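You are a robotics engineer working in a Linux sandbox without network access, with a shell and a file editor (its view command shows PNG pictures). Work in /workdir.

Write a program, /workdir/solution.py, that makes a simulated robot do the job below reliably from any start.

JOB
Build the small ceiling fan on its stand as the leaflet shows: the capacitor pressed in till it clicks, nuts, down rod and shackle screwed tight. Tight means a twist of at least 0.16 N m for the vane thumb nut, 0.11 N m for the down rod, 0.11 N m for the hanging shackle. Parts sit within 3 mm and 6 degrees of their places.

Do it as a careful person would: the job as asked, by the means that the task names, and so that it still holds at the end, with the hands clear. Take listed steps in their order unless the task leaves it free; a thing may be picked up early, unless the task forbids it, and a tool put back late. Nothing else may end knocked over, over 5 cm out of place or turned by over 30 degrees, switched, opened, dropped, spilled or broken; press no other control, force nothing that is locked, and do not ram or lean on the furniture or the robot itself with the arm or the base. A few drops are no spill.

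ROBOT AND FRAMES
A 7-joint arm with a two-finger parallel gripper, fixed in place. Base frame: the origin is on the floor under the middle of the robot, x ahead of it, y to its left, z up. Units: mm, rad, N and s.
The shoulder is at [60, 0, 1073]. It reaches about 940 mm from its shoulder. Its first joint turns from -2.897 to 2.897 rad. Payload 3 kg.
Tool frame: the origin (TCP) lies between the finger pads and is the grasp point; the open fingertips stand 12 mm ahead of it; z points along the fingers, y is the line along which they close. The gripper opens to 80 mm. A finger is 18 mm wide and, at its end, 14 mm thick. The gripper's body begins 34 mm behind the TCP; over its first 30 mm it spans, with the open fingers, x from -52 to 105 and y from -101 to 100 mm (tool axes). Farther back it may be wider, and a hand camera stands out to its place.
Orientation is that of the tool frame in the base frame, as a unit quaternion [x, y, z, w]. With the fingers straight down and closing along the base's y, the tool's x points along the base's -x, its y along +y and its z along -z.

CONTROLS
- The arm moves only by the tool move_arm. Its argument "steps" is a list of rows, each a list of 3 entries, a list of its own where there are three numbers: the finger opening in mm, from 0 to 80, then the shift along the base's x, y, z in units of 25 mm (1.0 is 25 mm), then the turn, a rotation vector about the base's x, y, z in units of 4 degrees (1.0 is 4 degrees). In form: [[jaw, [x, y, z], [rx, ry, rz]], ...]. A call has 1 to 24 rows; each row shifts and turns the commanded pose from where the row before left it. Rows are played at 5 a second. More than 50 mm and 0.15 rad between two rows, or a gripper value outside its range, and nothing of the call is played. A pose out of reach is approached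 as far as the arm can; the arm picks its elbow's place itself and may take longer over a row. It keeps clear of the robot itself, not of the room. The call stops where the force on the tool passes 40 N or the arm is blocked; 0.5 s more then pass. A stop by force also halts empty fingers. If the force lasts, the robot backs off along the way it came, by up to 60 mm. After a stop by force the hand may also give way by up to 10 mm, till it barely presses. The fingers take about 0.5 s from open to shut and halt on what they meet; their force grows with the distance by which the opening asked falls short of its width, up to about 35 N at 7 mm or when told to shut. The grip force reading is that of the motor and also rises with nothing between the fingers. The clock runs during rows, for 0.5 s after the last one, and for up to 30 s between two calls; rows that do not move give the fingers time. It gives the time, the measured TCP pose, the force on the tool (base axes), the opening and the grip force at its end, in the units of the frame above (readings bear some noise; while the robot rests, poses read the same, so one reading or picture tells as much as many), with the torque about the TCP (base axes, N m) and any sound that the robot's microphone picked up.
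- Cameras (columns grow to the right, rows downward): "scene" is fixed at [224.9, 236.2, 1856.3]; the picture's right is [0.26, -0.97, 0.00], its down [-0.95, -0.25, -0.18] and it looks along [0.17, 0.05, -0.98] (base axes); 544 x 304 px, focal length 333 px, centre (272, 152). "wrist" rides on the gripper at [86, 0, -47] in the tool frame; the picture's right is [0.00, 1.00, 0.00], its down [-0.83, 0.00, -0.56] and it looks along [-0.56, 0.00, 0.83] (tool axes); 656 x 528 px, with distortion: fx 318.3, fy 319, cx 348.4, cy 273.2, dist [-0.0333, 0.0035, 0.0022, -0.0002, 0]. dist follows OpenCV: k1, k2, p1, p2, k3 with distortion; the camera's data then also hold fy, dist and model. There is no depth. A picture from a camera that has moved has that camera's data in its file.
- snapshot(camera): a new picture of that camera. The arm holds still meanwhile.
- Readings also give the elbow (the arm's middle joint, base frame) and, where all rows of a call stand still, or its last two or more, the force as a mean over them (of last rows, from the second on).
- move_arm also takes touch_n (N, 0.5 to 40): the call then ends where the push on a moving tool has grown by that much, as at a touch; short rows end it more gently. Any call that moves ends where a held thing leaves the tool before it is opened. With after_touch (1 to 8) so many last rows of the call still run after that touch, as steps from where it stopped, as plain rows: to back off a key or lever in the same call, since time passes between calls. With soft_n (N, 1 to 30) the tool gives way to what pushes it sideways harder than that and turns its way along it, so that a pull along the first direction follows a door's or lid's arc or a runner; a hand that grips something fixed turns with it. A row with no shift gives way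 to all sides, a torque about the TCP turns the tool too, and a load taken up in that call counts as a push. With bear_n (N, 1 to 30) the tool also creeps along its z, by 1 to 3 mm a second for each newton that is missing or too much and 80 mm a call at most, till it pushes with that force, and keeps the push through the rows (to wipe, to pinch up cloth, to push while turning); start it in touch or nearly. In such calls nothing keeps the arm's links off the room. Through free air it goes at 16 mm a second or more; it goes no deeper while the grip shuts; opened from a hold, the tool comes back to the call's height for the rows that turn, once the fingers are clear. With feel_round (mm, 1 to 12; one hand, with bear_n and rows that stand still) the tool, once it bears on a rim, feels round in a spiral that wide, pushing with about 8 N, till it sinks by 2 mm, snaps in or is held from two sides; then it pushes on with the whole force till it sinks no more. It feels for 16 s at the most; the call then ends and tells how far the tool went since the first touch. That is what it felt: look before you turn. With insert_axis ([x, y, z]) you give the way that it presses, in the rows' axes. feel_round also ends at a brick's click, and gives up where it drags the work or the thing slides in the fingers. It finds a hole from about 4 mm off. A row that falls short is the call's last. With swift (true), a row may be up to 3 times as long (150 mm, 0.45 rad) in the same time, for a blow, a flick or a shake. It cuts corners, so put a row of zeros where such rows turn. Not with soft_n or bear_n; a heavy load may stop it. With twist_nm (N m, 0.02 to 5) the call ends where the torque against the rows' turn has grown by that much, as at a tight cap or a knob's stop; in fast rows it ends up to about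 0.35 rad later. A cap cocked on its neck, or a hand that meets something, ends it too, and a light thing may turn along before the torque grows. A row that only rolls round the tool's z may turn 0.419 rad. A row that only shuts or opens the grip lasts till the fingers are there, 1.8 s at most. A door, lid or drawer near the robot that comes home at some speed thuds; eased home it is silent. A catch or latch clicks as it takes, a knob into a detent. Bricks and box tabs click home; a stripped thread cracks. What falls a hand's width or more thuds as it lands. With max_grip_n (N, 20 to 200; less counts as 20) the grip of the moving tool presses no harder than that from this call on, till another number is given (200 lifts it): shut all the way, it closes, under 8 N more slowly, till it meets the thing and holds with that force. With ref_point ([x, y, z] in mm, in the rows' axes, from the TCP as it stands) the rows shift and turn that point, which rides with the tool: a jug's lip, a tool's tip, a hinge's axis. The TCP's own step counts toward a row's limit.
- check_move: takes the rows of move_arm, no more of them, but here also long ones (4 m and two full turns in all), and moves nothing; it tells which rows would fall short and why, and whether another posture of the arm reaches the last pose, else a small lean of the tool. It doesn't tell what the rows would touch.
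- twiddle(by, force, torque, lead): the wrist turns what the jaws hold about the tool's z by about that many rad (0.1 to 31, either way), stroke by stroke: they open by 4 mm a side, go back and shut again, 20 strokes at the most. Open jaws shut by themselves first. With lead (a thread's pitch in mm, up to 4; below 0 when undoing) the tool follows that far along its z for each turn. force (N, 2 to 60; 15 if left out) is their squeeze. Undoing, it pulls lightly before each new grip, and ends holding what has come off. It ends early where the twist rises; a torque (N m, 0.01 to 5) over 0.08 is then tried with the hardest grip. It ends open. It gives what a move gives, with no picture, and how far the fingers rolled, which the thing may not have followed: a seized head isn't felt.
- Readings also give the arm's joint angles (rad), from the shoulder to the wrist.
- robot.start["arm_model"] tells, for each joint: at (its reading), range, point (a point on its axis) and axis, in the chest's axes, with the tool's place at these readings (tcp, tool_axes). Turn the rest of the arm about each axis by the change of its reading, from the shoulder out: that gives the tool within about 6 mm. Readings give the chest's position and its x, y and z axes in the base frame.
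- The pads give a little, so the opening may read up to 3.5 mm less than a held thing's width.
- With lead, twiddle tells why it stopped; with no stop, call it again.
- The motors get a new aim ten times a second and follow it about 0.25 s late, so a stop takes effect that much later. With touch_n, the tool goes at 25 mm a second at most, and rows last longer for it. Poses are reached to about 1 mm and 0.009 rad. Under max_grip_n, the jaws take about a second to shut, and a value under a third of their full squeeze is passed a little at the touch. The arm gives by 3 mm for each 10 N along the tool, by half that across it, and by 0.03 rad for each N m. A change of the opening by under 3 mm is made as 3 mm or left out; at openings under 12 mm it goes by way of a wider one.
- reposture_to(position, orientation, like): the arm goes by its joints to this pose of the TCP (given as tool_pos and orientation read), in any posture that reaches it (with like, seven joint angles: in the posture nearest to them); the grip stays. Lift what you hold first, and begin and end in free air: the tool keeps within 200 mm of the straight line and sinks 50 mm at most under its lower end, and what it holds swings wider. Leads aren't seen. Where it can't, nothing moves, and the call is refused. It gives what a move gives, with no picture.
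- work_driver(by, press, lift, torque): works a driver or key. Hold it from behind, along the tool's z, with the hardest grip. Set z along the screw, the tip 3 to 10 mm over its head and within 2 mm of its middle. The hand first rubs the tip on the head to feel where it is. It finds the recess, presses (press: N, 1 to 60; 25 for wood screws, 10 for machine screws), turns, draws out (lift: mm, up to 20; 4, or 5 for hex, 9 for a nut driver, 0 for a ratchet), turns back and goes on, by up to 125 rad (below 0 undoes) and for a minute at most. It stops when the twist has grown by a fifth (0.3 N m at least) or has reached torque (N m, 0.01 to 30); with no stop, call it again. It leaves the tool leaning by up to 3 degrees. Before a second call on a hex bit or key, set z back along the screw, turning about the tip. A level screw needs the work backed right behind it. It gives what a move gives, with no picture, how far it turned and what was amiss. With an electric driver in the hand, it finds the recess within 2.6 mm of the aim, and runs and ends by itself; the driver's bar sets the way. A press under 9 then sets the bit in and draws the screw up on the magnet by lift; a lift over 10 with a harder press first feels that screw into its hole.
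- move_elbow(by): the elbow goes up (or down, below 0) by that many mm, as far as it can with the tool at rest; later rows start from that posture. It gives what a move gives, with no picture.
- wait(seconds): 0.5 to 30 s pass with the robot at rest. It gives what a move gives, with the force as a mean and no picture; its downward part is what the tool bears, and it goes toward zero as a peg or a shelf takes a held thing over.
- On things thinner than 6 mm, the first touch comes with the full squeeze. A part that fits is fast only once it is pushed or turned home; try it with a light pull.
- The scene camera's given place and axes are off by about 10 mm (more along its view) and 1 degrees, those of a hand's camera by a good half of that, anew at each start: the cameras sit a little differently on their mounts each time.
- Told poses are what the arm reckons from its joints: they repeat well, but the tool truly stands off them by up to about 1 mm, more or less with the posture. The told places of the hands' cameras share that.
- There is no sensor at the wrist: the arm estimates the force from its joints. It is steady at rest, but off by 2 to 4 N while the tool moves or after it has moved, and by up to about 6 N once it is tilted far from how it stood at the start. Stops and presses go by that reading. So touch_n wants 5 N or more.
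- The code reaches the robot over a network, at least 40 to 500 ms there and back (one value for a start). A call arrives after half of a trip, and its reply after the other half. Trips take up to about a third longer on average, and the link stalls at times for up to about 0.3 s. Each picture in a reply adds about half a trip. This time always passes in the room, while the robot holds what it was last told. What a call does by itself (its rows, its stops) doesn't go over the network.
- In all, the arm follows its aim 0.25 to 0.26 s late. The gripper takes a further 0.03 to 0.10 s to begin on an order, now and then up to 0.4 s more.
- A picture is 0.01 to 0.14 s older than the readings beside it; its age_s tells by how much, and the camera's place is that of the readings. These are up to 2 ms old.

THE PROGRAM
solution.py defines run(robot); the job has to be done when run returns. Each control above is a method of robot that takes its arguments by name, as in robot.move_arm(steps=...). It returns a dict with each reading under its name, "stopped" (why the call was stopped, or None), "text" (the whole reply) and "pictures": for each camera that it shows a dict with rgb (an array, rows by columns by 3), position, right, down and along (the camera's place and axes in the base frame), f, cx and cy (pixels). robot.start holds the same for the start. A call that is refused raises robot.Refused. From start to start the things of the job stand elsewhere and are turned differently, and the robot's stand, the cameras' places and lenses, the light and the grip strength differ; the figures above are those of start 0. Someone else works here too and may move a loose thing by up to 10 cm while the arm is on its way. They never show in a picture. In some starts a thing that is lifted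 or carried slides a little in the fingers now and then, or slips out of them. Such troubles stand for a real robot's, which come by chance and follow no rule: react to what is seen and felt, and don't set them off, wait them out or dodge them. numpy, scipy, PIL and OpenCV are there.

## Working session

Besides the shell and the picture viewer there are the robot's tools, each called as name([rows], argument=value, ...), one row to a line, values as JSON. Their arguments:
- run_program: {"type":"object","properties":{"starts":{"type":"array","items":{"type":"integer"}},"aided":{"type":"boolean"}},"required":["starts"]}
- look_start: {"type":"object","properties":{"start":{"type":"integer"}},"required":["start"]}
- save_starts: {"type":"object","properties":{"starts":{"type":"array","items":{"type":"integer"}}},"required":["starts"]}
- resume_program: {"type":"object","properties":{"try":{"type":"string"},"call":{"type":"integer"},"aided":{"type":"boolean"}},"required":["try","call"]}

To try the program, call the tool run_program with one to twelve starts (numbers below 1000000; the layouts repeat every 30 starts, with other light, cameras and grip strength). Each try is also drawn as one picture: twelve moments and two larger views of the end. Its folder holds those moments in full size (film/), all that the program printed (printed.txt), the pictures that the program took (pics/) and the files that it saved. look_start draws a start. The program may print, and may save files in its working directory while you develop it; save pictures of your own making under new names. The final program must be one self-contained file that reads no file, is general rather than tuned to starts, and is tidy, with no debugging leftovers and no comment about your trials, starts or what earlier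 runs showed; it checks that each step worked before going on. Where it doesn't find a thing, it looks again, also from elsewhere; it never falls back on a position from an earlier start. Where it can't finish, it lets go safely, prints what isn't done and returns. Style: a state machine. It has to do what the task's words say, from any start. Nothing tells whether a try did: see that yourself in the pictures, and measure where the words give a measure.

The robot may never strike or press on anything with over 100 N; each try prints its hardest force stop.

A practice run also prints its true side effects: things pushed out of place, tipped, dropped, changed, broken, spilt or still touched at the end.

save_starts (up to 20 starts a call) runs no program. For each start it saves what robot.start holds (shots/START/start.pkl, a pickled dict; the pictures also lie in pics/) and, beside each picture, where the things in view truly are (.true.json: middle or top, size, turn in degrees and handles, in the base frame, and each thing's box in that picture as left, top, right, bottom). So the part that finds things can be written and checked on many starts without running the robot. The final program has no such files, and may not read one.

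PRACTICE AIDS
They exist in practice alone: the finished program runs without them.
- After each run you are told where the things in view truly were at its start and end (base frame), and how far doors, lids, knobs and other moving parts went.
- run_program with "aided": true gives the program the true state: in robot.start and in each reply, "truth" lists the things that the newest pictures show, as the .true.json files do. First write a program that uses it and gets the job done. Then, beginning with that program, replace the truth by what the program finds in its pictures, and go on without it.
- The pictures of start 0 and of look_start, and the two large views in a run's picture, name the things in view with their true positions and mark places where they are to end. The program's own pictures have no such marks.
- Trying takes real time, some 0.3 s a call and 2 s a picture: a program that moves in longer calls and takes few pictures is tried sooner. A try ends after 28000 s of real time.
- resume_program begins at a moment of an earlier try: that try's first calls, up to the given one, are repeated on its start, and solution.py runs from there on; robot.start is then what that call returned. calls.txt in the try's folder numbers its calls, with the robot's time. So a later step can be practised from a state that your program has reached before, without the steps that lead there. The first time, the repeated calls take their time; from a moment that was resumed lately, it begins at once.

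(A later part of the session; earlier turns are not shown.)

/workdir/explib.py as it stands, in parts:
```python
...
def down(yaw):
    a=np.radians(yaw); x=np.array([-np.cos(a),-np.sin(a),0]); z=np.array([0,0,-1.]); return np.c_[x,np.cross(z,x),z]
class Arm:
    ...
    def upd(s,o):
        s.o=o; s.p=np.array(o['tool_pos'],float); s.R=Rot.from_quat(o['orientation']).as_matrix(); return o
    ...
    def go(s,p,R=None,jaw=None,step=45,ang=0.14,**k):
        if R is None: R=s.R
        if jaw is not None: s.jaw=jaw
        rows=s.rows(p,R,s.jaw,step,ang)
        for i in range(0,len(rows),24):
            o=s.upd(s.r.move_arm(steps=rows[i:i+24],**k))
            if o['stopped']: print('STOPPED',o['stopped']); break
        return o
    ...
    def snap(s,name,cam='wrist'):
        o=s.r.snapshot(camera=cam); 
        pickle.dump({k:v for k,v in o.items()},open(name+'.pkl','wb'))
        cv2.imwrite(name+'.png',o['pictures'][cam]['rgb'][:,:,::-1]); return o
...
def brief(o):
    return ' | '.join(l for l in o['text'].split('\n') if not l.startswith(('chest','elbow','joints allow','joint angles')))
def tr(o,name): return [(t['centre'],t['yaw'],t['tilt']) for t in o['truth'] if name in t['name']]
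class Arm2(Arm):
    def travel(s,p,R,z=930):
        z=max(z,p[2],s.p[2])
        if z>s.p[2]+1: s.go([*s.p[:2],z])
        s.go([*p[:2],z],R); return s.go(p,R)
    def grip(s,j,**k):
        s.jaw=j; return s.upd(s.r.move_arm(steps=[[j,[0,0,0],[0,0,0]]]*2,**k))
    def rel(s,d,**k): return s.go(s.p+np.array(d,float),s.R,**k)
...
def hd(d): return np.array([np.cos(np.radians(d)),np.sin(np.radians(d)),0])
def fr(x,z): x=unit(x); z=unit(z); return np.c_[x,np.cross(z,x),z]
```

View /workdir/start0/pics/000_scene.png

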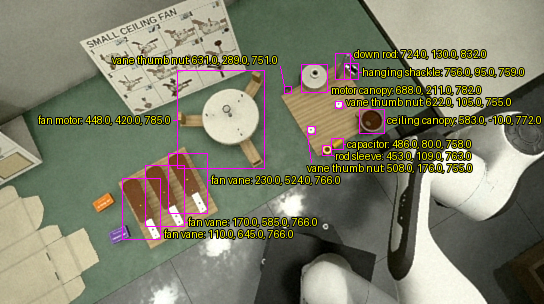

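```bash
cd /workdir; ls runs runs/*005* runs/*009* view | head -120; tail -20 runs/*009*/calls.txt; cat runs/*009*/printed.txt | cut -c1-400
```

```text
runs:
002_start1
004_start0
005_start0
006_start0
007_start0
008_start0
009_start0

runs/005_start0:
calls.txt
film
film.png
leaf_0_-150.pkl
leaf_0_-150.png
leaf_0_-50.pkl
leaf_0_-50.png
leaf_0_150.pkl
leaf_0_150.png
leaf_0_50.pkl
leaf_0_50.png
leaf_1_-150.pkl
leaf_1_-150.png
leaf_1_-50.pkl
leaf_1_-50.png
leaf_1_150.pkl
leaf_1_150.png
leaf_1_50.pkl
leaf_1_50.png
leaf_2_-150.pkl
leaf_2_-150.png
leaf_2_-50.pkl
leaf_2_-50.png
leaf_2_150.pkl
leaf_2_150.png
leaf_2_50.pkl
leaf_2_50.png
pics
printed.txt
solution.py

runs/009_start0:
c_above.pkl
c_above.png
c_above2.pkl
c_above2.png
c_done.pkl
c_done.png
c_lift.pkl
c_lift.png
c_lift2.pkl
c_lift2.png
c_stood.pkl
c_stood.png
c_t.pkl
c_t.png
calls.txt
film
film.png
pics
printed.txt
r_above.pkl
r_above.png
r_done.pkl
r_done.png
r_lift.pkl
r_lift.png
r_rel.pkl
r_rel.png
r_t.pkl
r_t.png
r_tw0.pkl
r_tw0.png
r_tw1.pkl
r_tw1.png
r_tw2.pkl
r_tw2.png
solution.py

view:
a.png
b.png
c.png
scenes0.png
scenes1.png
scenes2.png
99 261.4 s move_arm
100 262.2 s move_arm
101 262.3 s snapshot
102 263.4 s move_arm
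103 265.8 s move_arm
104 266.6 s move_arm
105 266.7 s snapshot
106 268.2 s move_arm
107 268.3 s snapshot
108 269.6 s move_arm
109 271.1 s move_arm
110 271.2 s snapshot
111 333.5 s twiddle
112 333.6 s snapshot
113 394.1 s twiddle
114 394.1 s snapshot
115 426.9 s twiddle
116 427.0 s snapshot
117 428.1 s move_arm
118 428.2 s snapshot
at [453.  108.5 775. ] time: 198.7 | tool_pos: [453.7, 109.8, 779.9] | orientation: [-0.423, 0.906, -0.004, 0.004] | force: [-5.0, 0.1, 13.4] | torque: [-0.2, -0.38, -0.02] | width: 41.4 | gripper_force: 0.2
time: 199.6 | tool_pos: [454.9, 108.7, 779.9] | orientation: [-0.42, 0.907, -0.003, 0.002] | force: [-1.4, 0.2, -0.1] | mean force: [-4.23, 0.01, 13.59] | torque: [0.09, -0.08, 0.02] | width: 26.6 | gripper_force: 4.1 | stops so far: 1, the hardest at 40 N | stopped in row 1: the force on the tool passed its limit at 40 N (the readings are from after the stop); the commanded pose is now the measur
STOPPED stopped in row 1: the force on the tool changed by as much as was asked; the commanded pose now lies on the row's line, as far along as the tool got
at [476.46  87.78 765.  ] time: 214.2 | tool_pos: [477.2, 87.9, 764.5] | orientation: [0.869, -0.32, 0.352, 0.133] | force: [-2.3, 3.3, 0.6] | torque: [-0.18, -0.32, 0.04] | width: 35.5 | gripper_force: 0.1 | stops so far: 1, the hardest at 40 N
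time: 215.4 | tool_pos: [477.1, 87.9, 764.4] | orientation: [0.869, -0.32, 0.352, 0.133] | force: [-2.3, 3.5, 0.6] | mean force: [-2.34, 3.43, 0.54] | torque: [-0.19, -0.37, -0.01] | width: 18.9 | gripper_force: 35.1 | stops so far: 1, the hardest at 40 N
STOPPED stopped in row 1: the force on the tool changed by as much as was asked; the commanded pose now lies on the row's line, as far along as the tool got
[399.32 465.63 842.  ] time: 226.0 | tool_pos: [398.6, 466.1, 839.3] | orientation: [0.121, 0.913, -0.051, 0.386] | force: [-0.9, 3.9, 1.0] | torque: [-0.13, -0.2, -0.2] | width: 18.9 | gripper_force: 35.2 | stops so far: 1, the hardest at 40 N | stopped in row 1: the force on the tool changed by as much as was asked; the commanded pose now lies on the row's line, as far along as the tool got
[([405.0, 464.0, 830.0], 177.0, 180)]
at [405. 464. 844.] time: 235.1 | tool_pos: [405.7, 464.9, 844.3] | orientation: [-0.607, 0.795, 0.0, 0.001] | force: [-0.7, 0.5, 0.8] | torque: [-0.1, -0.09, 0.01] | width: 35.9 | gripper_force: 0.1 | stops so far: 1, the hardest at 40 N
time: 236.3 | tool_pos: [405.6, 464.8, 844.2] | orientation: [-0.607, 0.795, 0.0, 0.0] | force: [-0.6, 0.3, 0.7] | mean force: [-0.75, 0.39, 0.71] | torque: [-0.08, -0.09, 0.0] | width: 18.9 | gripper_force: 34.9 | stops so far: 1, the hardest at 40 N
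STOPPED stopped in row 1: the force on the tool changed by as much as was asked; the commanded pose now lies on the row's line, as far along as the tool got
[491.38 463.38 844.  ] time: 241.9 | tool_pos: [492.8, 463.8, 851.8] | orientation: [-0.608, 0.794, 0.0, 0.0] | force: [-0.7, -1.2, 1.9] | torque: [0.09, -0.13, 0.11] | width: 18.9 | gripper_force: 35.2 | stops so far: 1, the hardest at 40 N | stopped in row 1: the force on the tool changed by as much as was asked; the commanded pose now lies on the row's line, as far along as the tool got
[([493.0, 463.0, 838.0], 177.0, 180)]
time: 243.3 | tool_pos: [492.7, 463.7, 851.8] | orientation: [-0.607, 0.794, -0.001, -0.001] | force: [-1.0, -1.3, 3.5] | mean force: [-1.07, -1.41, 3.44] | torque: [0.08, -0.13, 0.11] | width: 18.9 | gripper_force: 35.2 | stops so far: 1, the hardest at 40 N {}
time: 244.5 | tool_pos: [492.7, 463.7, 851.8] | orientation: [-0.607, 0.794, -0.001, 0.0] | force: [-1.9, -2.3, 7.5] | mean force: [-2.08, -2.41, 7.5] | torque: [0.02, -0.12, 0.1] | width: 18.9 | gripper_force: 35.4 | stops so far: 1, the hardest at 40 N {}
time: 245.7 | tool_pos: [492.7, 463.8, 851.8] | orientation: [-0.607, 0.794, -0.001, 0.0] | force: [-2.8, -3.0, 9.6] | mean force: [-2.72, -3.05, 9.54] | torque: [0.01, -0.14, 0.1] | width: 18.9 | gripper_force: 35.1 | stops so far: 1, the hardest at 40 N {}
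time: 246.9 | tool_pos: [492.7, 463.8, 851.8] | orientation: [-0.607, 0.794, -0.002, 0.0] | force: [-3.9, -4.2, 13.4] | mean force: [-3.96, -4.21, 13.47] | torque: [-0.05, -0.12, 0.08] | width: 18.9 | gripper_force: 35.3 | stops so far: 1, the hardest at 40 N {}
time: 248.1 | tool_pos: [492.7, 463.9, 851.8] | orientation: [-0.607, 0.794, -0.002, 0.0] | force: [-4.6, -4.7, 15.4] | mean force: [-4.5, -4.82, 15.51] | torque: [-0.09, -0.12, 0.08] | width: 18.9 | gripper_force: 35.5 | stops so far: 1, the hardest at 40 N {}
time: 249.3 | tool_pos: [492.7, 463.8, 851.8] | orientation: [-0.607, 0.794, -0.002, 0.001] | force: [-5.6, -4.1, 19.1] | mean force: [-5.66, -4.09, 18.95] | torque: [-0.07, -0.11, 0.08] | width: 18.9 | gripper_force: 34.8 | stops so far: 1, the hardest at 40 N {}
[([489.0, 464.0, 832.0], 175.0, 170)]
at [724. 130. 899.] time: 258.3 | tool_pos: [724.2, 131.4, 899.5] | orientation: [-0.086, 0.996, -0.002, 0.0] | force: [0.0, 0.8, -0.1] | torque: [-0.01, -0.03, 0.11] | width: 40.0 | gripper_force: 0.0 | stops so far: 1, the hardest at 40 N
time: 259.5 | tool_pos: [724.0, 131.4, 899.3] | orientation: [-0.086, 0.996, -0.001, 0.0] | force: [-0.3, 1.0, -0.1] | mean force: [-0.17, 0.93, 0.02] | torque: [0.02, -0.04, 0.12] | width: 17.4 | gripper_force: 34.7 | stops so far: 1, the hardest at 40 N
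time: 261.4 | tool_pos: [724.3, 130.6, 907.6] | orientation: [-0.086, 0.996, -0.002, 0.0] | force: [0.0, -0.1, -1.4] | mean force: [0.07, -0.08, -1.3] | torque: [-0.05, 0.16, -0.04] | width: 17.4 | gripper_force: 34.4 | stops so far: 1, the hardest at 40 N
STOPPED stopped in row 1: the force on the tool changed by as much as was asked; the commanded pose now lies on the row's line, as far along as the tool got
[473.7 445.7 963. ] time: 268.2 | tool_pos: [473.8, 445.8, 973.9] | orientation: [-0.384, 0.923, -0.001, 0.0] | force: [-0.1, -1.2, 0.6] | torque: [0.14, 0.22, 0.09] | width: 17.4 | gripper_force: 34.9 | stops so far: 1, the hardest at 40 N | stopped in row 1: the force on the tool changed by as much as was asked; the commanded pose now lies on the row's line, as far along as the tool got
[([474.0, 446.0, 907.0], -10.0, 0)]
released [([474.0, 446.0, 907.0], -10.0, 0)]
time: 333.5 | tool_pos: [473.7, 446.0, 969.3] | orientation: [0.676, 0.737, -0.001, -0.004] | force: [-0.8, 0.2, 1.0] | mean force: [-1.17, -0.25, 1.04] | torque: [0.02, -0.1, -0.08] | width: 28.5 | gripper_force: 0.1 | stops so far: 1, the hardest at 40 N | fingers rolled: 17.977 | strokes: 7
[([474.0, 446.0, 902.0], 40.0, 0)] [([448.0, 420.0, 785.0], -45.0, 0)]
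time: 394.1 | tool_pos: [473.7, 446.0, 965.3] | orientation: [0.676, 0.737, 0.001, -0.006] | force: [-0.3, -0.1, 0.6] | mean force: [-0.37, 0.0, -0.02] | torque: [0.04, 0.19, -0.06] | width: 28.5 | gripper_force: 0.0 | stops so far: 1, the hardest at 40 N | fingers rolled: 15.708 | strokes: 6
[([474.0, 446.0, 898.0], -141.0, 0)] [([448.0, 420.0, 785.0], -45.0, 0)]
time: 426.9 | tool_pos: [473.4, 446.4, 964.4] | orientation: [0.803, -0.596, -0.006, -0.004] | force: [0.5, 0.4, -0.8] | mean force: [0.39, 0.4, -0.68] | torque: [0.06, -0.02, 0.06] | width: 28.5 | gripper_force: 0.0 | stops so far: 1, the hardest at 40 N | fingers rolled: 3.665 | strokes: 4 | stopped: the twist at the wrist rose to the torque asked for
[([474.0, 446.0, 897.0], -8.0, 0)] [([448.0, 420.0, 785.0], -45.0, 0)]
```

```bash
cd /workdir; python -c "
import pickle,json
o=pickle.load(open('shots/0/start.pkl','rb'))
for k,v in o.items():
    if k=='pictures':
        for c,p in v.items(): print(c,{a:(b if a!='rgb' else b.shape) for a,b in p.items()})
    else: print(k,v)
"; cat dev/reach.py; cat shots/0/pics/*scene.true.json | head -60
```

```text
stopped None
text time: 0.0
tool_pos: [417.9, -104.9, 1101.2]
orientation: [0.0, 1.0, 0.0, 0.0]
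force: [0.0, 0.0, 0.0]
torque: [0.0, 0.0, 0.0]
width: 79.9
gripper_force: 0.0
joint angles: [-0.269, -0.567, -0.016, 2.545, -0.009, 1.164, -0.278]
elbow: [-37.1, 25.0, 1384.2]
chest position: [0.1, 0.1, 1073.0]
chest axes: [[1.0, 0.0, 0.0], [0.0, 1.0, 0.0], [0.0, 0.0, 1.0]]
time 0.0
tool_pos [417.9, -104.9, 1101.2]
orientation [0.0, 1.0, 0.0, 0.0]
force [0.0, 0.0, 0.0]
torque [0.0, 0.0, 0.0]
width 79.9
gripper_force 0.0
joint angles [-0.269, -0.567, -0.016, 2.545, -0.009, 1.164, -0.278]
elbow [-37.1, 25.0, 1384.2]
chest position [0.1, 0.1, 1073.0]
chest axes [[1.0, 0.0, 0.0], [0.0, 1.0, 0.0], [0.0, 0.0, 1.0]]
scene {'position': array([ 224.9,  236.2, 1856.3]), 'right': array([ 0.2584, -0.966 ,  0.    ]), 'down': array([-0.9508, -0.2544, -0.1767]), 'along': array([ 0.1707,  0.0457, -0.9843]), 'f': 333.4, 'cx': 272.0, 'cy': 152.0, 'age_s': 0.087, 'rgb': (304, 544, 3)}
wrist {'position': array([ 333.3, -105.1, 1148.3]), 'right': array([-2.e-04,  1.e+00,  1.e-03]), 'down': array([ 8.271e-01, -4.000e-04,  5.621e-01]), 'along': array([ 0.5621,  0.001 , -0.8271]), 'f': 318.3, 'cx': 348.4, 'cy': 273.2, 'fy': 319.0, 'dist': array([-0.0333,  0.0035,  0.0022, -0.0002,  0.    ]), 'model': 'radial', 'age_s': 0.104, 'rgb': (528, 656, 3)}
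arm_model {'at': [-0.26808, -0.56793, -0.01518, 2.54434, -0.00855, 1.16483, -0.27768], 'range': [[-2.86234, 2.86234], [-1.72788, 1.72788], [-2.86234, 2.86234], [0.10472, 3.03687], [-2.86234, 2.86234], [-0.57596, 3.12414], [-3.64774, 2.07694]], 'point': [[60.0, 0.0, 0.0], [60.0, 0.0, 0.0], [-103.9, 45.0, 266.4], [-37.2, 25.4, 310.8], [333.3, -80.8, 235.0], [333.3, -80.8, 235.0], [418.0, -104.9, 128.1]], 'axis': [[0.0, 0.0, 1.0], [0.265, 0.9643, 0.0], [-0.5187, 0.1425, 0.843], [0.2772, 0.9608, 0.0081], [0.8837, -0.2516, -0.3946], [0.2739, 0.9617, 0.0002], [0.0004, 0.0001, -1.0]], 'slides': [False, False, False, False, False, False, False], 'tcp': [418.0, -104.9, 28.1], 'tool_axes': [[-1.0, -0.0002, -0.0004], [-0.0002, 1.0, 0.0001], [0.0004, 0.0001, -1.0]]}
import json,numpy as np
def lean_needed(p,lim=714):
    r=np.hypot(p[0]-60,p[1])
    for L in range(0,90):
        a=np.radians(L)
        wr=r-207*np.sin(a)-88*np.cos(a); wz=p[2]+207*np.cos(a)-88*np.sin(a)-1073
        if np.hypot(wr,wz)<lim: return L
    return 99
def W(p): return int(np.hypot(np.hypot(p[0]-60,p[1])-88,p[2]+207-1073))
for s in range(30):
    th={}
    for c in ('scene','wrist'):
        for t in json.load(open(f'../shots/{s}/pics/000_{c}.true.json'))['things']: th[(t['name'],tuple(t['centre']))]=t
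    th=list(th.values()); m=[t for t in th if t['name']=='fan motor'][0]; a=np.radians(m['yaw']+90); u=lambda a:np.array([np.cos(a),np.sin(a),0])
    O=np.array(m['centre'])+36.3*u(a); O[2]=812
    out=f"{s:2d} nut {max(W(O+76*u(a+k)+[0,0,24]) for k in np.radians([180,60,-60]))} vane {max(W(O+100*u(a+k)+[0,0,12]) for k in np.radians([180,60,-60]))} shk {W(O+[0,0,195])} over {W(O+[0,0,245])} |"
    for n in ('fan vane','vane thumb nut','capacitor','down rod','motor canopy','rod sleeve','ceiling canopy','hanging shackle'):
        out+=' '+n.split()[-1][:3]+':'+','.join(str(lean_needed(np.r_[t['centre'][:2],t['foot_top_z'][1]-(15 if 'rod'in n else 0)])) for t in th if t['name']==n)
    print(out)
{"time_s": 0.0, "things": [{"name": "fan motor", "centre": [448.0, 420.0, 785.0], "size": [332.0, 287.0, 90.0], "yaw": -45.0, "tilt": 0, "foot_top_z": [740.0, 830.0], "box": [177, 70, 264, 168]}, {"name": "fan vane", "centre": [110.0, 645.0, 766.0], "size": [214.0, 56.0, 12.0], "yaw": 45.0, "tilt": 0, "foot_top_z": [760.0, 772.0], "box": [122, 178, 160, 239]}, {"name": "fan vane", "centre": [170.0, 585.0, 766.0], "size": [214.0, 56.0, 12.0], "yaw": 45.0, "tilt": 0, "foot_top_z": [760.0, 772.0], "box": [145, 165, 184, 226]}, {"name": "fan vane", "centre": [230.0, 524.0, 766.0], "size": [214.0, 56.0, 12.0], "yaw": 45.0, "tilt": 0, "foot_top_z": [760.0, 772.0], "box": [168, 153, 207, 213]}, {"name": "motor canopy", "centre": [688.0, 211.0, 782.0], "size": [87.0, 87.0, 68.0], "yaw": -137.0, "tilt": 0, "foot_top_z": [748.0, 816.0], "box": [301, 64, 327, 92]}, {"name": "rod sleeve", "centre": [453.0, 109.0, 763.0], "size": [28.0, 28.0, 30.0], "yaw": -55.0, "tilt": 0, "foot_top_z": [748.0, 778.0], "box": [322, 145, 331, 155]}, {"name": "ceiling canopy", "centre": [583.0, -10.0, 772.0], "size":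 [78.0, 78.0, 48.0], "yaw": 120.0, "tilt": 0, "foot_top_z": [748.0, 796.0], "box": [359, 109, 384, 133]}, {"name": "vane thumb nut", "centre": [622.0, 105.0, 755.0], "size": [25.0, 25.0, 14.0], "yaw": 60.0, "tilt": 0, "foot_top_z": [748.0, 762.0], "box": [335, 101, 342, 108]}, {"name": "vane thumb nut", "centre": [508.0, 176.0, 755.0], "size": [25.0, 25.0, 14.0], "yaw": -45.0, "tilt": 0, "foot_top_z": [748.0, 762.0], "box": [307, 126, 315, 134]}, {"name": "vane thumb nut", "centre": [631.0, 289.0, 751.0], "size": [25.0, 25.0, 14.0], "yaw": -168.0, "tilt": 51, "foot_top_z": [734.0, 768.0], "box": [284, 86, 291, 93]}, {"name": "capacitor", "centre": [486.0, 80.0, 758.0], "size": [20.0, 20.0, 36.0], "yaw": 50.0, "tilt": 90, "foot_top_z": [746.0, 770.0], "box": [331, 138, 343, 149]}, {"name": "down rod", "centre": [724.0, 130.0, 832.0], "size": [18.0, 18.0, 169.0], "yaw": -45.0, "tilt": 0, "foot_top_z": [748.0, 917.0], "box": [335, 53, 350, 79]}, {"name": "hanging shackle", "centre": [756.0, 95.0, 759.0], "size": [30.0, 26.0, 50.0], "yaw": -23.0, "tilt": 96, "foot_top_z": [740.0, 779.0], "box": [344, 63, 358, 79]}]}
```

```bash
cd /workdir; python mont.py view/a.png 2 runs/005_start0/leaf_0_-50.png runs/005_start0/leaf_0_50.png runs/005_start0/leaf_1_-50.png runs/005_start0/leaf_1_50.png; cat mont.py; cat runs/009_start0/calls.txt | sed -n 40,100p | tr '\n' ';'
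```

```text
import cv2,numpy as np,sys
out=sys.argv[1]; cols=int(sys.argv[2]); ims=[]
for f in sys.argv[3:]:
    im=cv2.imread(f); cv2.putText(im,f.split('/')[-1][:-4],(5,18),0,0.6,(0,255,255),2); ims.append(im)
h=max(i.shape[0] for i in ims); w=max(i.shape[1] for i in ims)
ims=[cv2.copyMakeBorder(i,0,h-i.shape[0],0,w-i.shape[1],0) for i in ims]
while len(ims)%cols: ims.append(np.zeros_like(ims[0]))
cv2.imwrite(out,np.vstack([np.hstack(ims[i:i+cols]) for i in range(0,len(ims),cols)]))
40 190.8 s snapshot;41 191.8 s move_arm;42 193.1 s move_arm;43 196.0 s move_arm;44 197.2 s move_arm;45 197.9 s move_arm;46 198.7 s move_arm;47 199.6 s move_arm;48 200.4 s move_arm;49 202.4 s move_arm;50 203.3 s move_arm;51 204.5 s move_arm;52 206.4 s move_arm;53 207.4 s move_arm;54 208.2 s move_arm;55 211.4 s move_arm;56 212.4 s move_arm;57 213.4 s move_arm;58 214.2 s move_arm;59 215.4 s move_arm;60 216.2 s move_arm;61 216.3 s snapshot;62 217.6 s move_arm;63 223.1 s move_arm;64 224.1 s move_arm;65 224.2 s snapshot;66 226.0 s move_arm;67 227.2 s move_arm;68 228.1 s move_arm;69 228.2 s snapshot;70 229.3 s move_arm;71 232.5 s move_arm;72 233.5 s move_arm;73 234.3 s move_arm;74 235.1 s move_arm;75 236.3 s move_arm;76 237.1 s move_arm;77 237.2 s snapshot;78 239.0 s move_arm;79 240.5 s move_arm;80 240.6 s snapshot;81 241.9 s move_arm;82 242.0 s snapshot;83 243.3 s move_arm;84 244.5 s move_arm;85 245.7 s move_arm;86 246.9 s move_arm;87 248.1 s move_arm;88 249.3 s move_arm;89 251.0 s move_arm;90 252.0 s move_arm;91 252.1 s snapshot;92 253.1 s move_arm;93 255.7 s move_arm;94 256.7 s move_arm;95 257.5 s move_arm;96 258.3 s move_arm;97 259.5 s move_arm;98 260.4 s move_arm;99 261.4 s move_arm;100 262.2 s move_arm;
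```

View /workdir/view/a.png

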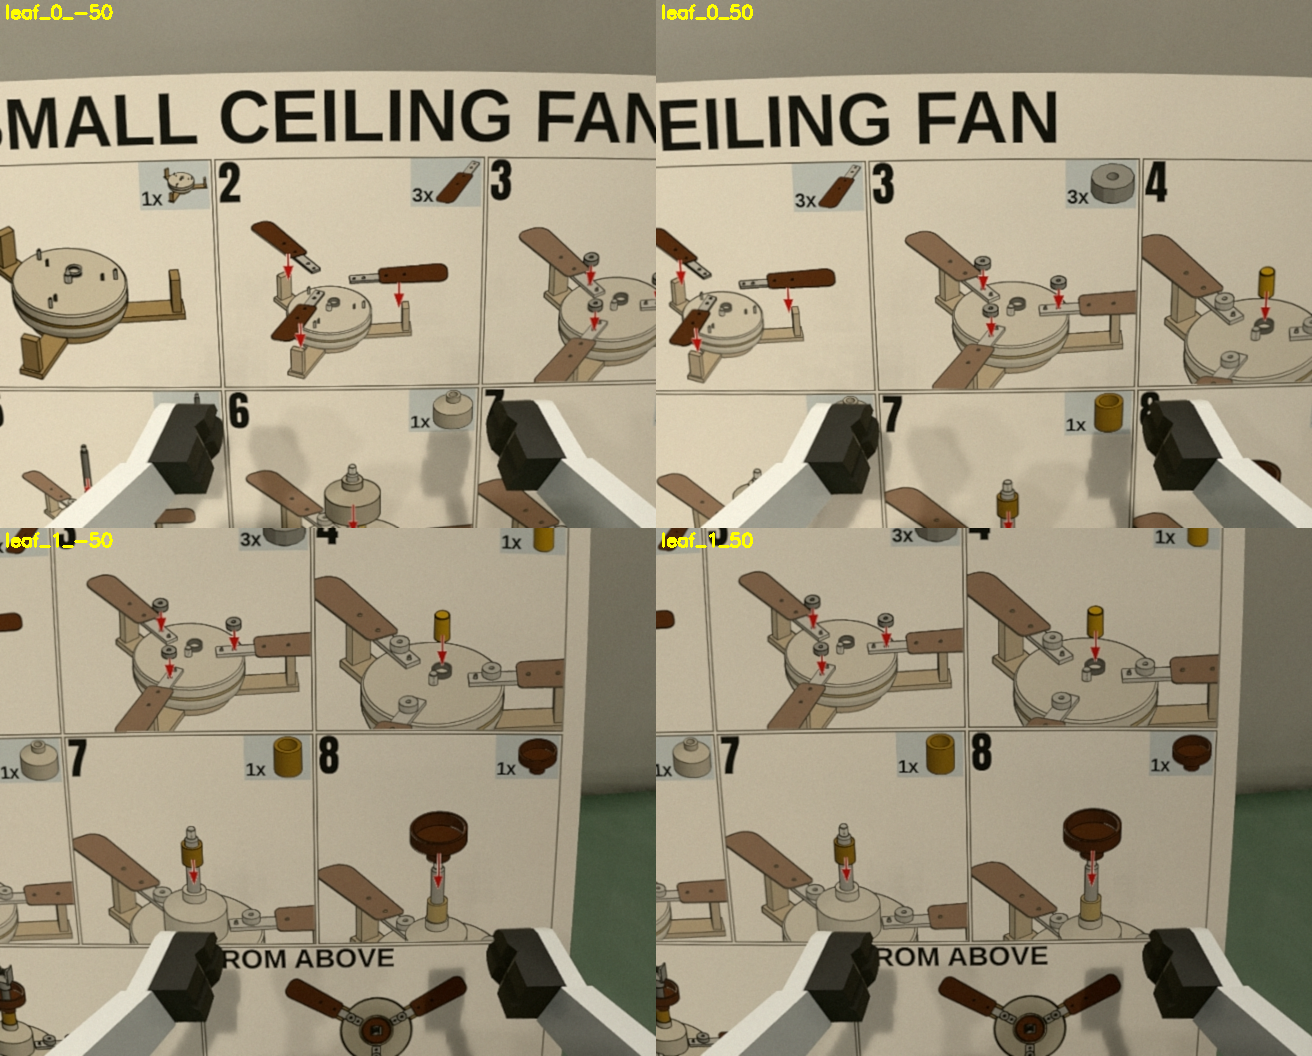

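```bash
cd /workdir; cat >> explib.py <<'EOF'
def pick(a,g,R,jaw,z=900,lift=40):
    a.jaw=jaw; a.travel(g-R[:,2]*30,R,z=z); a.go(g-R[:,2]*6,R); o=a.go(g,R); print('at',g,brief(o)); print(brief(a.grip(0))); a.rel([0,0,lift])
EOF
cat explib.py > solution.py; cat >> solution.py <<'EOF'
def run(robot):
    a=Arm2(robot); a.jaw=45
    O=np.array([473.7,445.7,812.])
    ax=-hd(139.6); th=np.radians(44); R=fr(-ax*np.cos(th)+Z*np.sin(th),-ax*np.sin(th)-Z*np.cos(th))
    g=np.array([485.6,80,748+17.])+ax*12
    pick(a,g,R,36,z=880); a.snap('c_lift')
    w=hd(165); R=fr(-Z*np.cos(th)+w*np.sin(th),-Z*np.sin(th)-w*np.cos(th))
    t=O+w*70+Z*30+w*7
    a.go([*a.p[:2],930],down(-40)); a.go([450,250,930],down(60)); a.go([*t[:2],930],down(165-180))
    a.travel(t+Z*15,R,z=920); a.snap('c_above'); o=a.rel([0,0,-22],touch_n=5); print(t,brief(o)); a.grip(36); a.go(a.p-R[:,2]*40); o=a.snap('c_stood'); print(tr(o,'capac'))
    c=np.array(tr(o,'capac')[0][0]); R=down(45)
    pick(a,c+Z*14,R,36,z=920,lift=20); a.snap('c_lift2')
    t=O+25*hd(45)+Z*32
    a.travel(t+Z*14,R,z=860); a.go(t+Z*10,R); a.snap('c_above2'); o=a.rel([0,0,-14],touch_n=5); print(t,brief(o)); print(tr(a.snap('c_t'),'capac'))
    for k in range(10):
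        o=a.upd(robot.move_arm(steps=[[0,[0,0,-1.5/25],[0,0,0]]]+[[0,[0,0,0],[0,0,0]]]*2)); print(brief(o), {k:v for k,v in o.items() if 'sound' in k})
        if 'click' in o['text']: break
    a.grip(36); a.rel([0,0,50]); print(tr(a.snap('c_done'),'capac'))
EOF
```

```text
(no output)
```

resume_program(try="009_start0", call=53, aided=true)

```text
start 0: the program ran to its end; ended at 259 s after 45 calls; force stops 1, the hardest at 40 N; side effects: none; picture: runs/010_start0/film.png
truly, at the start (base frame, mm): fan motor middle [448.0, 420.0, 785.0], turned -45.0 degrees; fan vane middle [110.0, 645.0, 766.0], turned 45.0 degrees; fan vane middle [170.0, 585.0, 766.0], turned 45.0 degrees; fan vane middle [230.0, 524.0, 766.0], turned 45.0 degrees; motor canopy middle [688.0, 211.0, 782.0], turned -137.0 degrees; rod sleeve middle [453.0, 109.0, 763.0], turned -55.0 degrees; ceiling canopy middle [583.0, -10.0, 772.0], turned 120.0 degrees; vane thumb nut middle [622.0, 105.0, 755.0], turned 60.0 degrees; vane thumb nut middle [508.0, 176.0, 755.0], turned -45.0 degrees; vane thumb nut middle [631.0, 289.0, 751.0], turned -168.0 degrees; capacitor middle [486.0, 80.0, 758.0], turned 50.0 degrees; down rod middle [724.0, 130.0, 832.0], turned -45.0 degrees; hanging shackle middle [756.0, 95.0, 759.0], turned -23.0 degrees
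truly, at the end (base frame, mm): fan motor middle [448.0, 420.0, 785.0], turned -45.0 degrees; fan vane middle [110.0, 645.0, 766.0], turned 45.0 degrees; fan vane middle [170.0, 585.0, 766.0], turned 45.0 degrees; fan vane middle [434.0, 593.0, 818.0], turned 105.0 degrees; motor canopy middle [688.0, 212.0, 782.0], turned -137.0 degrees; rod sleeve middle [559.0, 184.0, 763.0], turned -56.0 degrees; ceiling canopy middle [548.0, -38.0, 767.0], turned 59.0 degrees; vane thumb nut middle [621.0, 106.0, 755.0], turned 60.0 degrees; vane thumb nut middle [454.0, 519.0, 825.0], turned -9.0 degrees; vane thumb nut middle [632.0, 289.0, 751.0], turned -168.0 degrees; capacitor middle [491.0, 463.0, 830.0], turned 153.0 degrees; down rod middle [724.0, 130.0, 832.0], turned -45.0 degrees; hanging shackle middle [756.0, 95.0, 759.0], turned -24.0 degrees; leaflet middle [610.0, 675.0, 873.0], turned -52.0 degrees; parts board middle [168.0, 582.0, 750.0], turned -45.0 degrees; parts board middle [604.0, 131.0, 750.0], turned -45.0 degrees
: [0.07, -0.04, -0.08] | width: 18.9 | gripper_force: 34.7 | stops so far: 1, the hardest at 40 N {}
time: 246.3 | tool_pos: [491.4, 463.8, 849.6] | orientation: [-0.383, 0.924, 0.001, 0.003] | force: [-3.0, 1.2, 5.9] | mean force: [-2.78, 0.78, 5.55] | torque: [0.1, -0.02, -0.09] | width: 18.9 | gripper_force: 35.0 | stops so far: 1, the hardest at 40 N {}
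time: 247.5 | tool_pos: [491.7, 463.9, 849.1] | orientation: [-0.383, 0.924, 0.001, 0.003] | force: [-3.0, -0.1, 7.7] | mean force: [-3.3, 0.08, 7.68] | torque: [0.04, -0.08, -0.1] | width: 18.9 | gripper_force: 35.1 | stops so far: 1, the hardest at 40 N {}
time: 248.7 | tool_pos: [491.5, 463.9, 848.1] | orientation: [-0.383, 0.924, 0.001, 0.003] | force: [-3.4, 0.0, 8.5] | mean force: [-3.69, -0.06, 8.55] | torque: [0.09, -0.06, -0.05] | width: 18.9 | gripper_force: 35.4 | stops so far: 1, the hardest at 40 N {}
time: 249.8 | tool_pos: [491.6, 463.9, 847.6] | orientation: [-0.383, 0.924, 0.001, 0.003] | force: [-4.6, -0.3, 10.2] | mean force: [-4.29, -0.66, 10.14] | torque: [0.18, 0.0, -0.05] | width: 18.9 | gripper_force: 35.1 | stops so far: 1, the hardest at 40 N {}
time: 251.0 | tool_pos: [491.5, 463.9, 847.1] | orientation: [-0.383, 0.924, 0.001, 0.003] | force: [-4.5, -1.3, 12.7] | mean force: [-4.8, -0.97, 12.22] | torque: [0.04, -0.06, -0.03] | width: 18.9 | gripper_force: 35.4 | stops so far: 1, the hardest at 40 N {}
time: 252.2 | tool_pos: [491.4, 463.8, 843.6] | orientation: [-0.383, 0.924, 0.001, 0.003] | force: [-3.6, 0.0, 9.7] | mean force: [-3.3, 0.03, 9.29] | torque: [0.02, -0.05, -0.01] | width: 18.9 | gripper_force: 35.1 | heard: snap | stops so far: 1, the hardest at 40 N {}
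time: 253.4 | tool_pos: [491.4, 463.8, 843.5] | orientation: [-0.383, 0.924, 0.001, 0.003] | force: [-5.0, -1.0, 13.7] | mean force: [-4.55, -1.19, 13.37] | torque: [0.03, 0.01, 0.01] | width: 18.9 | gripper_force: 34.9 | stops so far: 1, the hardest at 40 N {}
time: 254.6 | tool_pos: [491.4, 463.9, 843.5] | orientation: [-0.383, 0.924, 0.001, 0.003] | force: [-5.5, -1.6, 15.6] | mean force: [-5.23, -1.87, 15.66] | torque: [-0.02, 0.0, 0.01] | width: 18.9 | gripper_force: 35.2 | stops so far: 1, the hardest at 40 N {}
time: 255.8 | tool_pos: [491.3, 463.8, 843.4] | orientation: [-0.383, 0.924, 0.002, 0.004] | force: [-3.3, -1.6, 16.8] | mean force: [-3.54, -1.41, 16.95] | torque: [0.0, -0.04, 0.01] | width: 18.9 | gripper_force: 34.9 | stops so far: 1, the hardest at 40 N {}
[([491.0, 463.0, 830.0], 153.0, 0)]
```

```bash
cd /workdir; cat runs/010_start0/printed.txt | cut -c1-330; python mont.py view/a.png 3 runs/010_start0/{c_lift,c_above,c_stood,c_lift2,c_above2,c_done}.png
```

```text
at [494.74  72.22 765.  ] time: 214.3 | tool_pos: [494.5, 72.6, 765.1] | orientation: [0.321, 0.87, 0.128, -0.352] | force: [-0.5, -3.2, -0.5] | torque: [0.26, -0.24, -0.13] | width: 35.5 | gripper_force: 0.2 | stops so far: 1, the hardest at 40 N
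time: 215.5 | tool_pos: [494.4, 72.5, 765.2] | orientation: [0.32, 0.872, 0.13, -0.348] | force: [-0.7, -2.5, -0.6] | mean force: [-0.53, -2.76, -0.53] | torque: [0.33, -0.2, -0.15] | width: 18.9 | gripper_force: 34.9 | stops so far: 1, the hardest at 40 N
STOPPED stopped in row 1: the force on the tool changed by as much as was asked; the commanded pose now lies on the row's line, as far along as the tool got
[399.32 465.63 842.  ] time: 229.0 | tool_pos: [399.2, 465.6, 845.0] | orientation: [0.121, 0.912, -0.049, 0.388] | force: [-0.5, 2.8, 2.0] | torque: [-0.15, -0.13, -0.21] | width: 18.9 | gripper_force: 34.7 | stops so far: 1, the hardest at 40 N | stopped in row 1: the force on the tool changed by as much as was asked; the comm
[([406.0, 464.0, 830.0], 153.0, 0)]
at [406. 464. 844.] time: 237.5 | tool_pos: [405.7, 465.1, 844.0] | orientation: [-0.382, 0.924, 0.001, 0.0] | force: [-0.9, -0.8, -1.2] | torque: [0.12, -0.02, 0.04] | width: 35.5 | gripper_force: 0.0 | stops so far: 1, the hardest at 40 N
time: 238.7 | tool_pos: [405.7, 465.0, 843.9] | orientation: [-0.382, 0.924, 0.001, 0.0] | force: [-0.9, -0.9, -1.2] | mean force: [-0.88, -0.91, -1.21] | torque: [0.13, -0.01, 0.04] | width: 18.9 | gripper_force: 34.7 | stops so far: 1, the hardest at 40 N
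STOPPED stopped in row 1: the force on the tool changed by as much as was asked; the commanded pose now lies on the row's line, as far along as the tool got
[491.38 463.38 844.  ] time: 243.7 | tool_pos: [491.5, 463.9, 850.5] | orientation: [-0.383, 0.924, 0.0, 0.002] | force: [-2.1, -0.5, 2.2] | torque: [0.06, -0.08, -0.11] | width: 18.9 | gripper_force: 34.9 | stops so far: 1, the hardest at 40 N | stopped in row 1: the force on the tool changed by as much as was asked; the comman
[([491.0, 463.0, 837.0], 153.0, 0)]
time: 245.1 | tool_pos: [491.4, 463.8, 850.1] | orientation: [-0.383, 0.924, 0.001, 0.003] | force: [-2.3, 1.3, 3.4] | mean force: [-2.08, 1.21, 3.25] | torque: [0.07, -0.04, -0.08] | width: 18.9 | gripper_force: 34.7 | stops so far: 1, the hardest at 40 N {}
time: 246.3 | tool_pos: [491.4, 463.8, 849.6] | orientation: [-0.383, 0.924, 0.001, 0.003] | force: [-3.0, 1.2, 5.9] | mean force: [-2.78, 0.78, 5.55] | torque: [0.1, -0.02, -0.09] | width: 18.9 | gripper_force: 35.0 | stops so far: 1, the hardest at 40 N {}
time: 247.5 | tool_pos: [491.7, 463.9, 849.1] | orientation: [-0.383, 0.924, 0.001, 0.003] | force: [-3.0, -0.1, 7.7] | mean force: [-3.3, 0.08, 7.68] | torque: [0.04, -0.08, -0.1] | width: 18.9 | gripper_force: 35.1 | stops so far: 1, the hardest at 40 N {}
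time: 248.7 | tool_pos: [491.5, 463.9, 848.1] | orientation: [-0.383, 0.924, 0.001, 0.003] | force: [-3.4, 0.0, 8.5] | mean force: [-3.69, -0.06, 8.55] | torque: [0.09, -0.06, -0.05] | width: 18.9 | gripper_force: 35.4 | stops so far: 1, the hardest at 40 N {}
time: 249.8 | tool_pos: [491.6, 463.9, 847.6] | orientation: [-0.383, 0.924, 0.001, 0.003] | force: [-4.6, -0.3, 10.2] | mean force: [-4.29, -0.66, 10.14] | torque: [0.18, 0.0, -0.05] | width: 18.9 | gripper_force: 35.1 | stops so far: 1, the hardest at 40 N {}
time: 251.0 | tool_pos: [491.5, 463.9, 847.1] | orientation: [-0.383, 0.924, 0.001, 0.003] | force: [-4.5, -1.3, 12.7] | mean force: [-4.8, -0.97, 12.22] | torque: [0.04, -0.06, -0.03] | width: 18.9 | gripper_force: 35.4 | stops so far: 1, the hardest at 40 N {}
time: 252.2 | tool_pos: [491.4, 463.8, 843.6] | orientation: [-0.383, 0.924, 0.001, 0.003] | force: [-3.6, 0.0, 9.7] | mean force: [-3.3, 0.03, 9.29] | torque: [0.02, -0.05, -0.01] | width: 18.9 | gripper_force: 35.1 | heard: snap | stops so far: 1, the hardest at 40 N {}
time: 253.4 | tool_pos: [491.4, 463.8, 843.5] | orientation: [-0.383, 0.924, 0.001, 0.003] | force: [-5.0, -1.0, 13.7] | mean force: [-4.55, -1.19, 13.37] | torque: [0.03, 0.01, 0.01] | width: 18.9 | gripper_force: 34.9 | stops so far: 1, the hardest at 40 N {}
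time: 254.6 | tool_pos: [491.4, 463.9, 843.5] | orientation: [-0.383, 0.924, 0.001, 0.003] | force: [-5.5, -1.6, 15.6] | mean force: [-5.23, -1.87, 15.66] | torque: [-0.02, 0.0, 0.01] | width: 18.9 | gripper_force: 35.2 | stops so far: 1, the hardest at 40 N {}
time: 255.8 | tool_pos: [491.3, 463.8, 843.4] | orientation: [-0.383, 0.924, 0.002, 0.004] | force: [-3.3, -1.6, 16.8] | mean force: [-3.54, -1.41, 16.95] | torque: [0.0, -0.04, 0.01] | width: 18.9 | gripper_force: 34.9 | stops so far: 1, the hardest at 40 N {}
[([491.0, 463.0, 830.0], 153.0, 0)]
```

View /workdir/view/a.png

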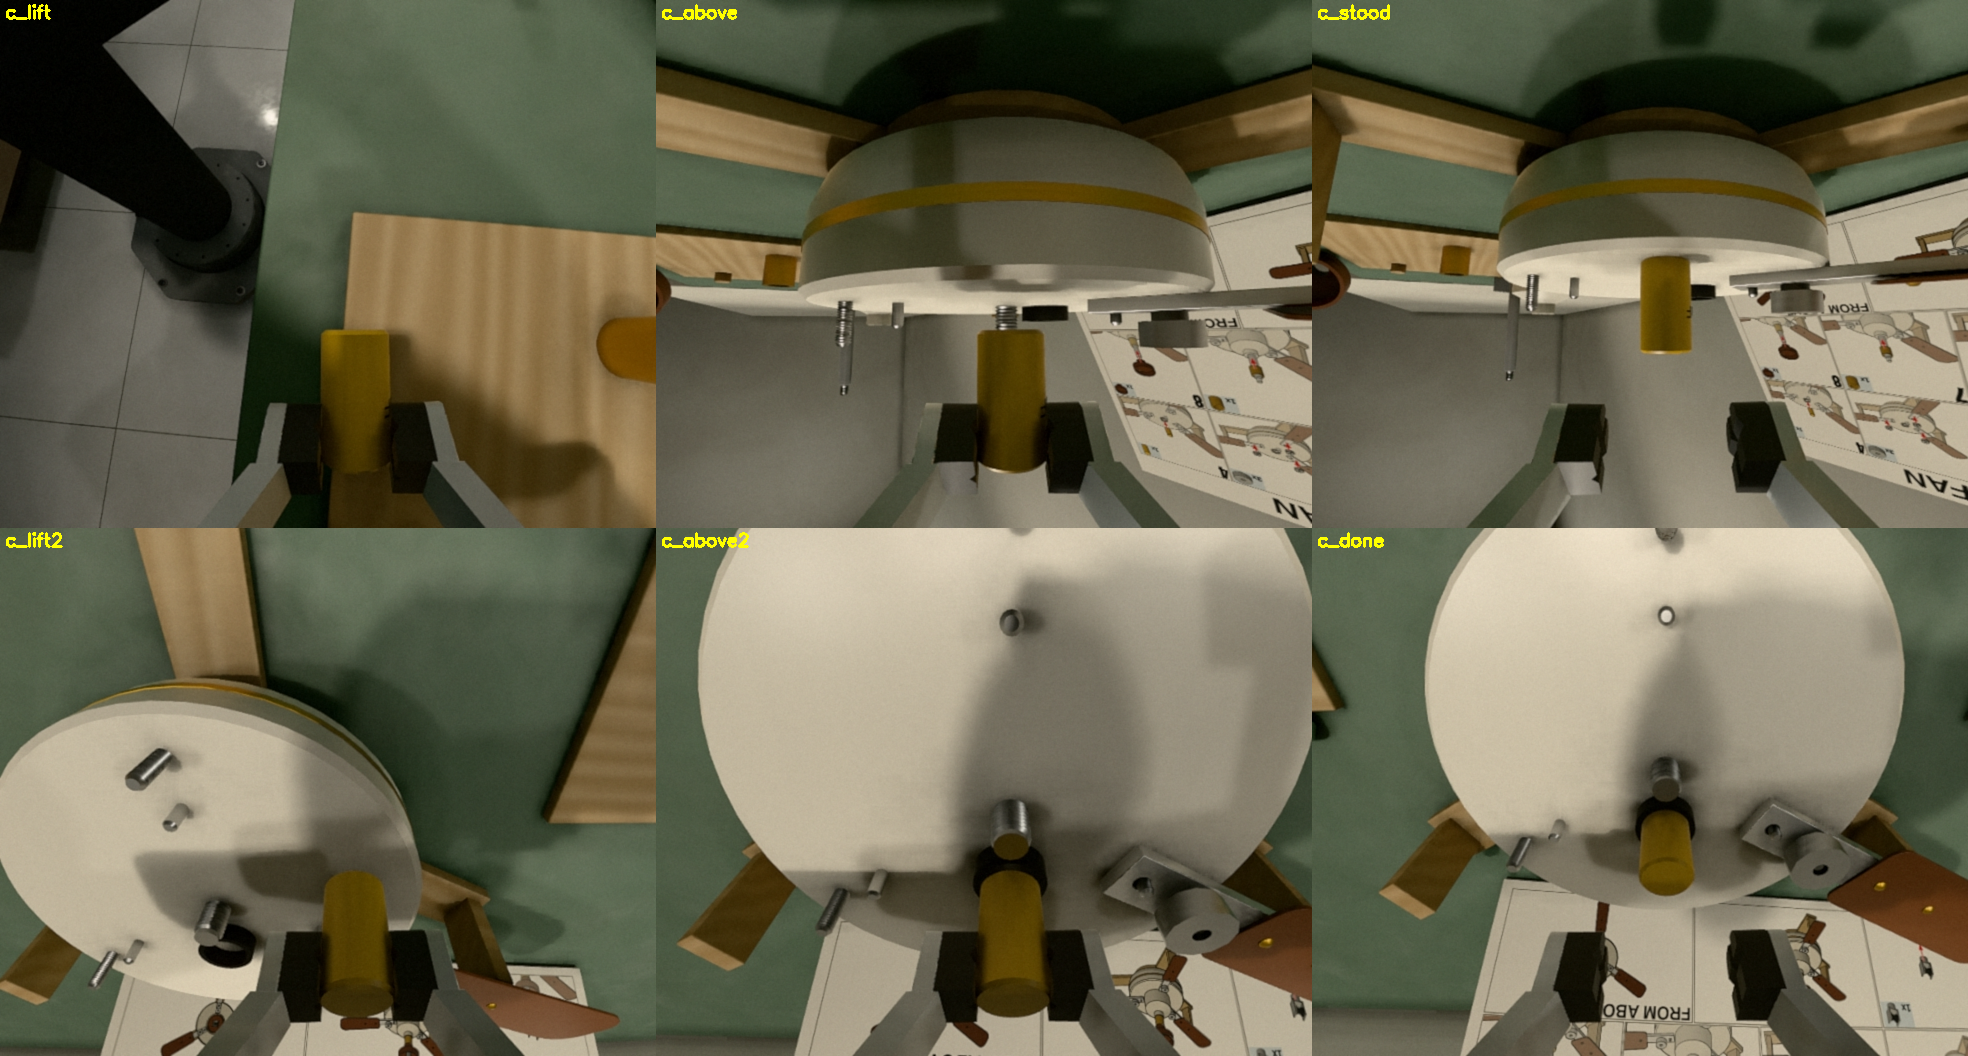

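```bash
cd /workdir; cat dev/p2.py | head -60; python mont.py view/a.png 3 runs/006_start0/{p0,c0,n0,n1,s0,r0}.png
```

```text
from geo import *
r='../runs/006_start0/'
V={n:View(r+n+'.pkl') for n in 'p0 c0 n0 cc0 n1 r0 r1 s0 m0 m1 m2 m4 m5'.split()}
V['nl']=View('../runs/008_start0/n_lift.pkl',24)
mx=pickle.load(open('mx.pkl','rb')); he=np.array([mx['h%d'%i] for i in range(6)])
ims=[]
def do(f,x,names,fixed=(),Ls=(6,4,3,2,2)):
    vs=[V[n] for n in names.split()]
    def build(x,v): return he,[(f(x),T([x['x'],x['y'],x['z']],Rz(x.get('yaw',0))@Ry(x.get('tilt',0))@Rz(x.get('spin',0))))]
    if Ls: x=fit(vs,build,x,[k for k in x if k not in fixed],Ls=Ls)
    ims.extend(draw(v,*build(x,v),size=360) for v in vs[:5]); ims.extend([ims[-1]*0]*(5-len(vs[:5]))); return x
def shk(x):
    return [cyl(x['r'],-25,x['b0']),box(-x['w'],x['w'],-x['d'],x['d'],x['b0'],x['b1']),box(x['w']-x['t'],x['w'],-x['d'],x['d'],x['b1'],25),box(-x['w'],x['t']-x['w'],-x['d'],x['d'],x['b1'],25),
      Lathe([(0,-12),(x['r1'],-12),(x['r1'],-7),(x['r0'],-2),(x['r0'],2),(x['r1'],7),(x['r1'],12),(0,12)],T([0,0,x['rz']],Ry(90)),16)]
x=dict(x=757.5,y=95,z=759,yaw=-23,tilt=96,spin=90,r=9,b0=-10,b1=-6,w=15,d=13,t=2.5,r0=7,r1=11,rz=12)
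print(V['s0'].hit([(322,247),(352,244),(326,283),(355,281),(347,303)],772,he))
x.update(yaw=-116,spin=80,tilt=96); do(shk,x,'p0 r0 r1 s0 cc0',Ls=())
x=do(shk,x,'p0 r0 r1 s0 cc0',fixed='r b0 b1 w d t r0 r1 rz'.split(),Ls=(8,6,4,3))
x=do(shk,x,'p0 r0 r1 s0 cc0',Ls=(4,3,2,2))
nut=lambda x:[Lathe([(3,-7),(x['r'],-7),(x['r'],x['h']),(x['R'],x['h']),(x['R'],7),(3,7)])]

sheet(ims,5)
```

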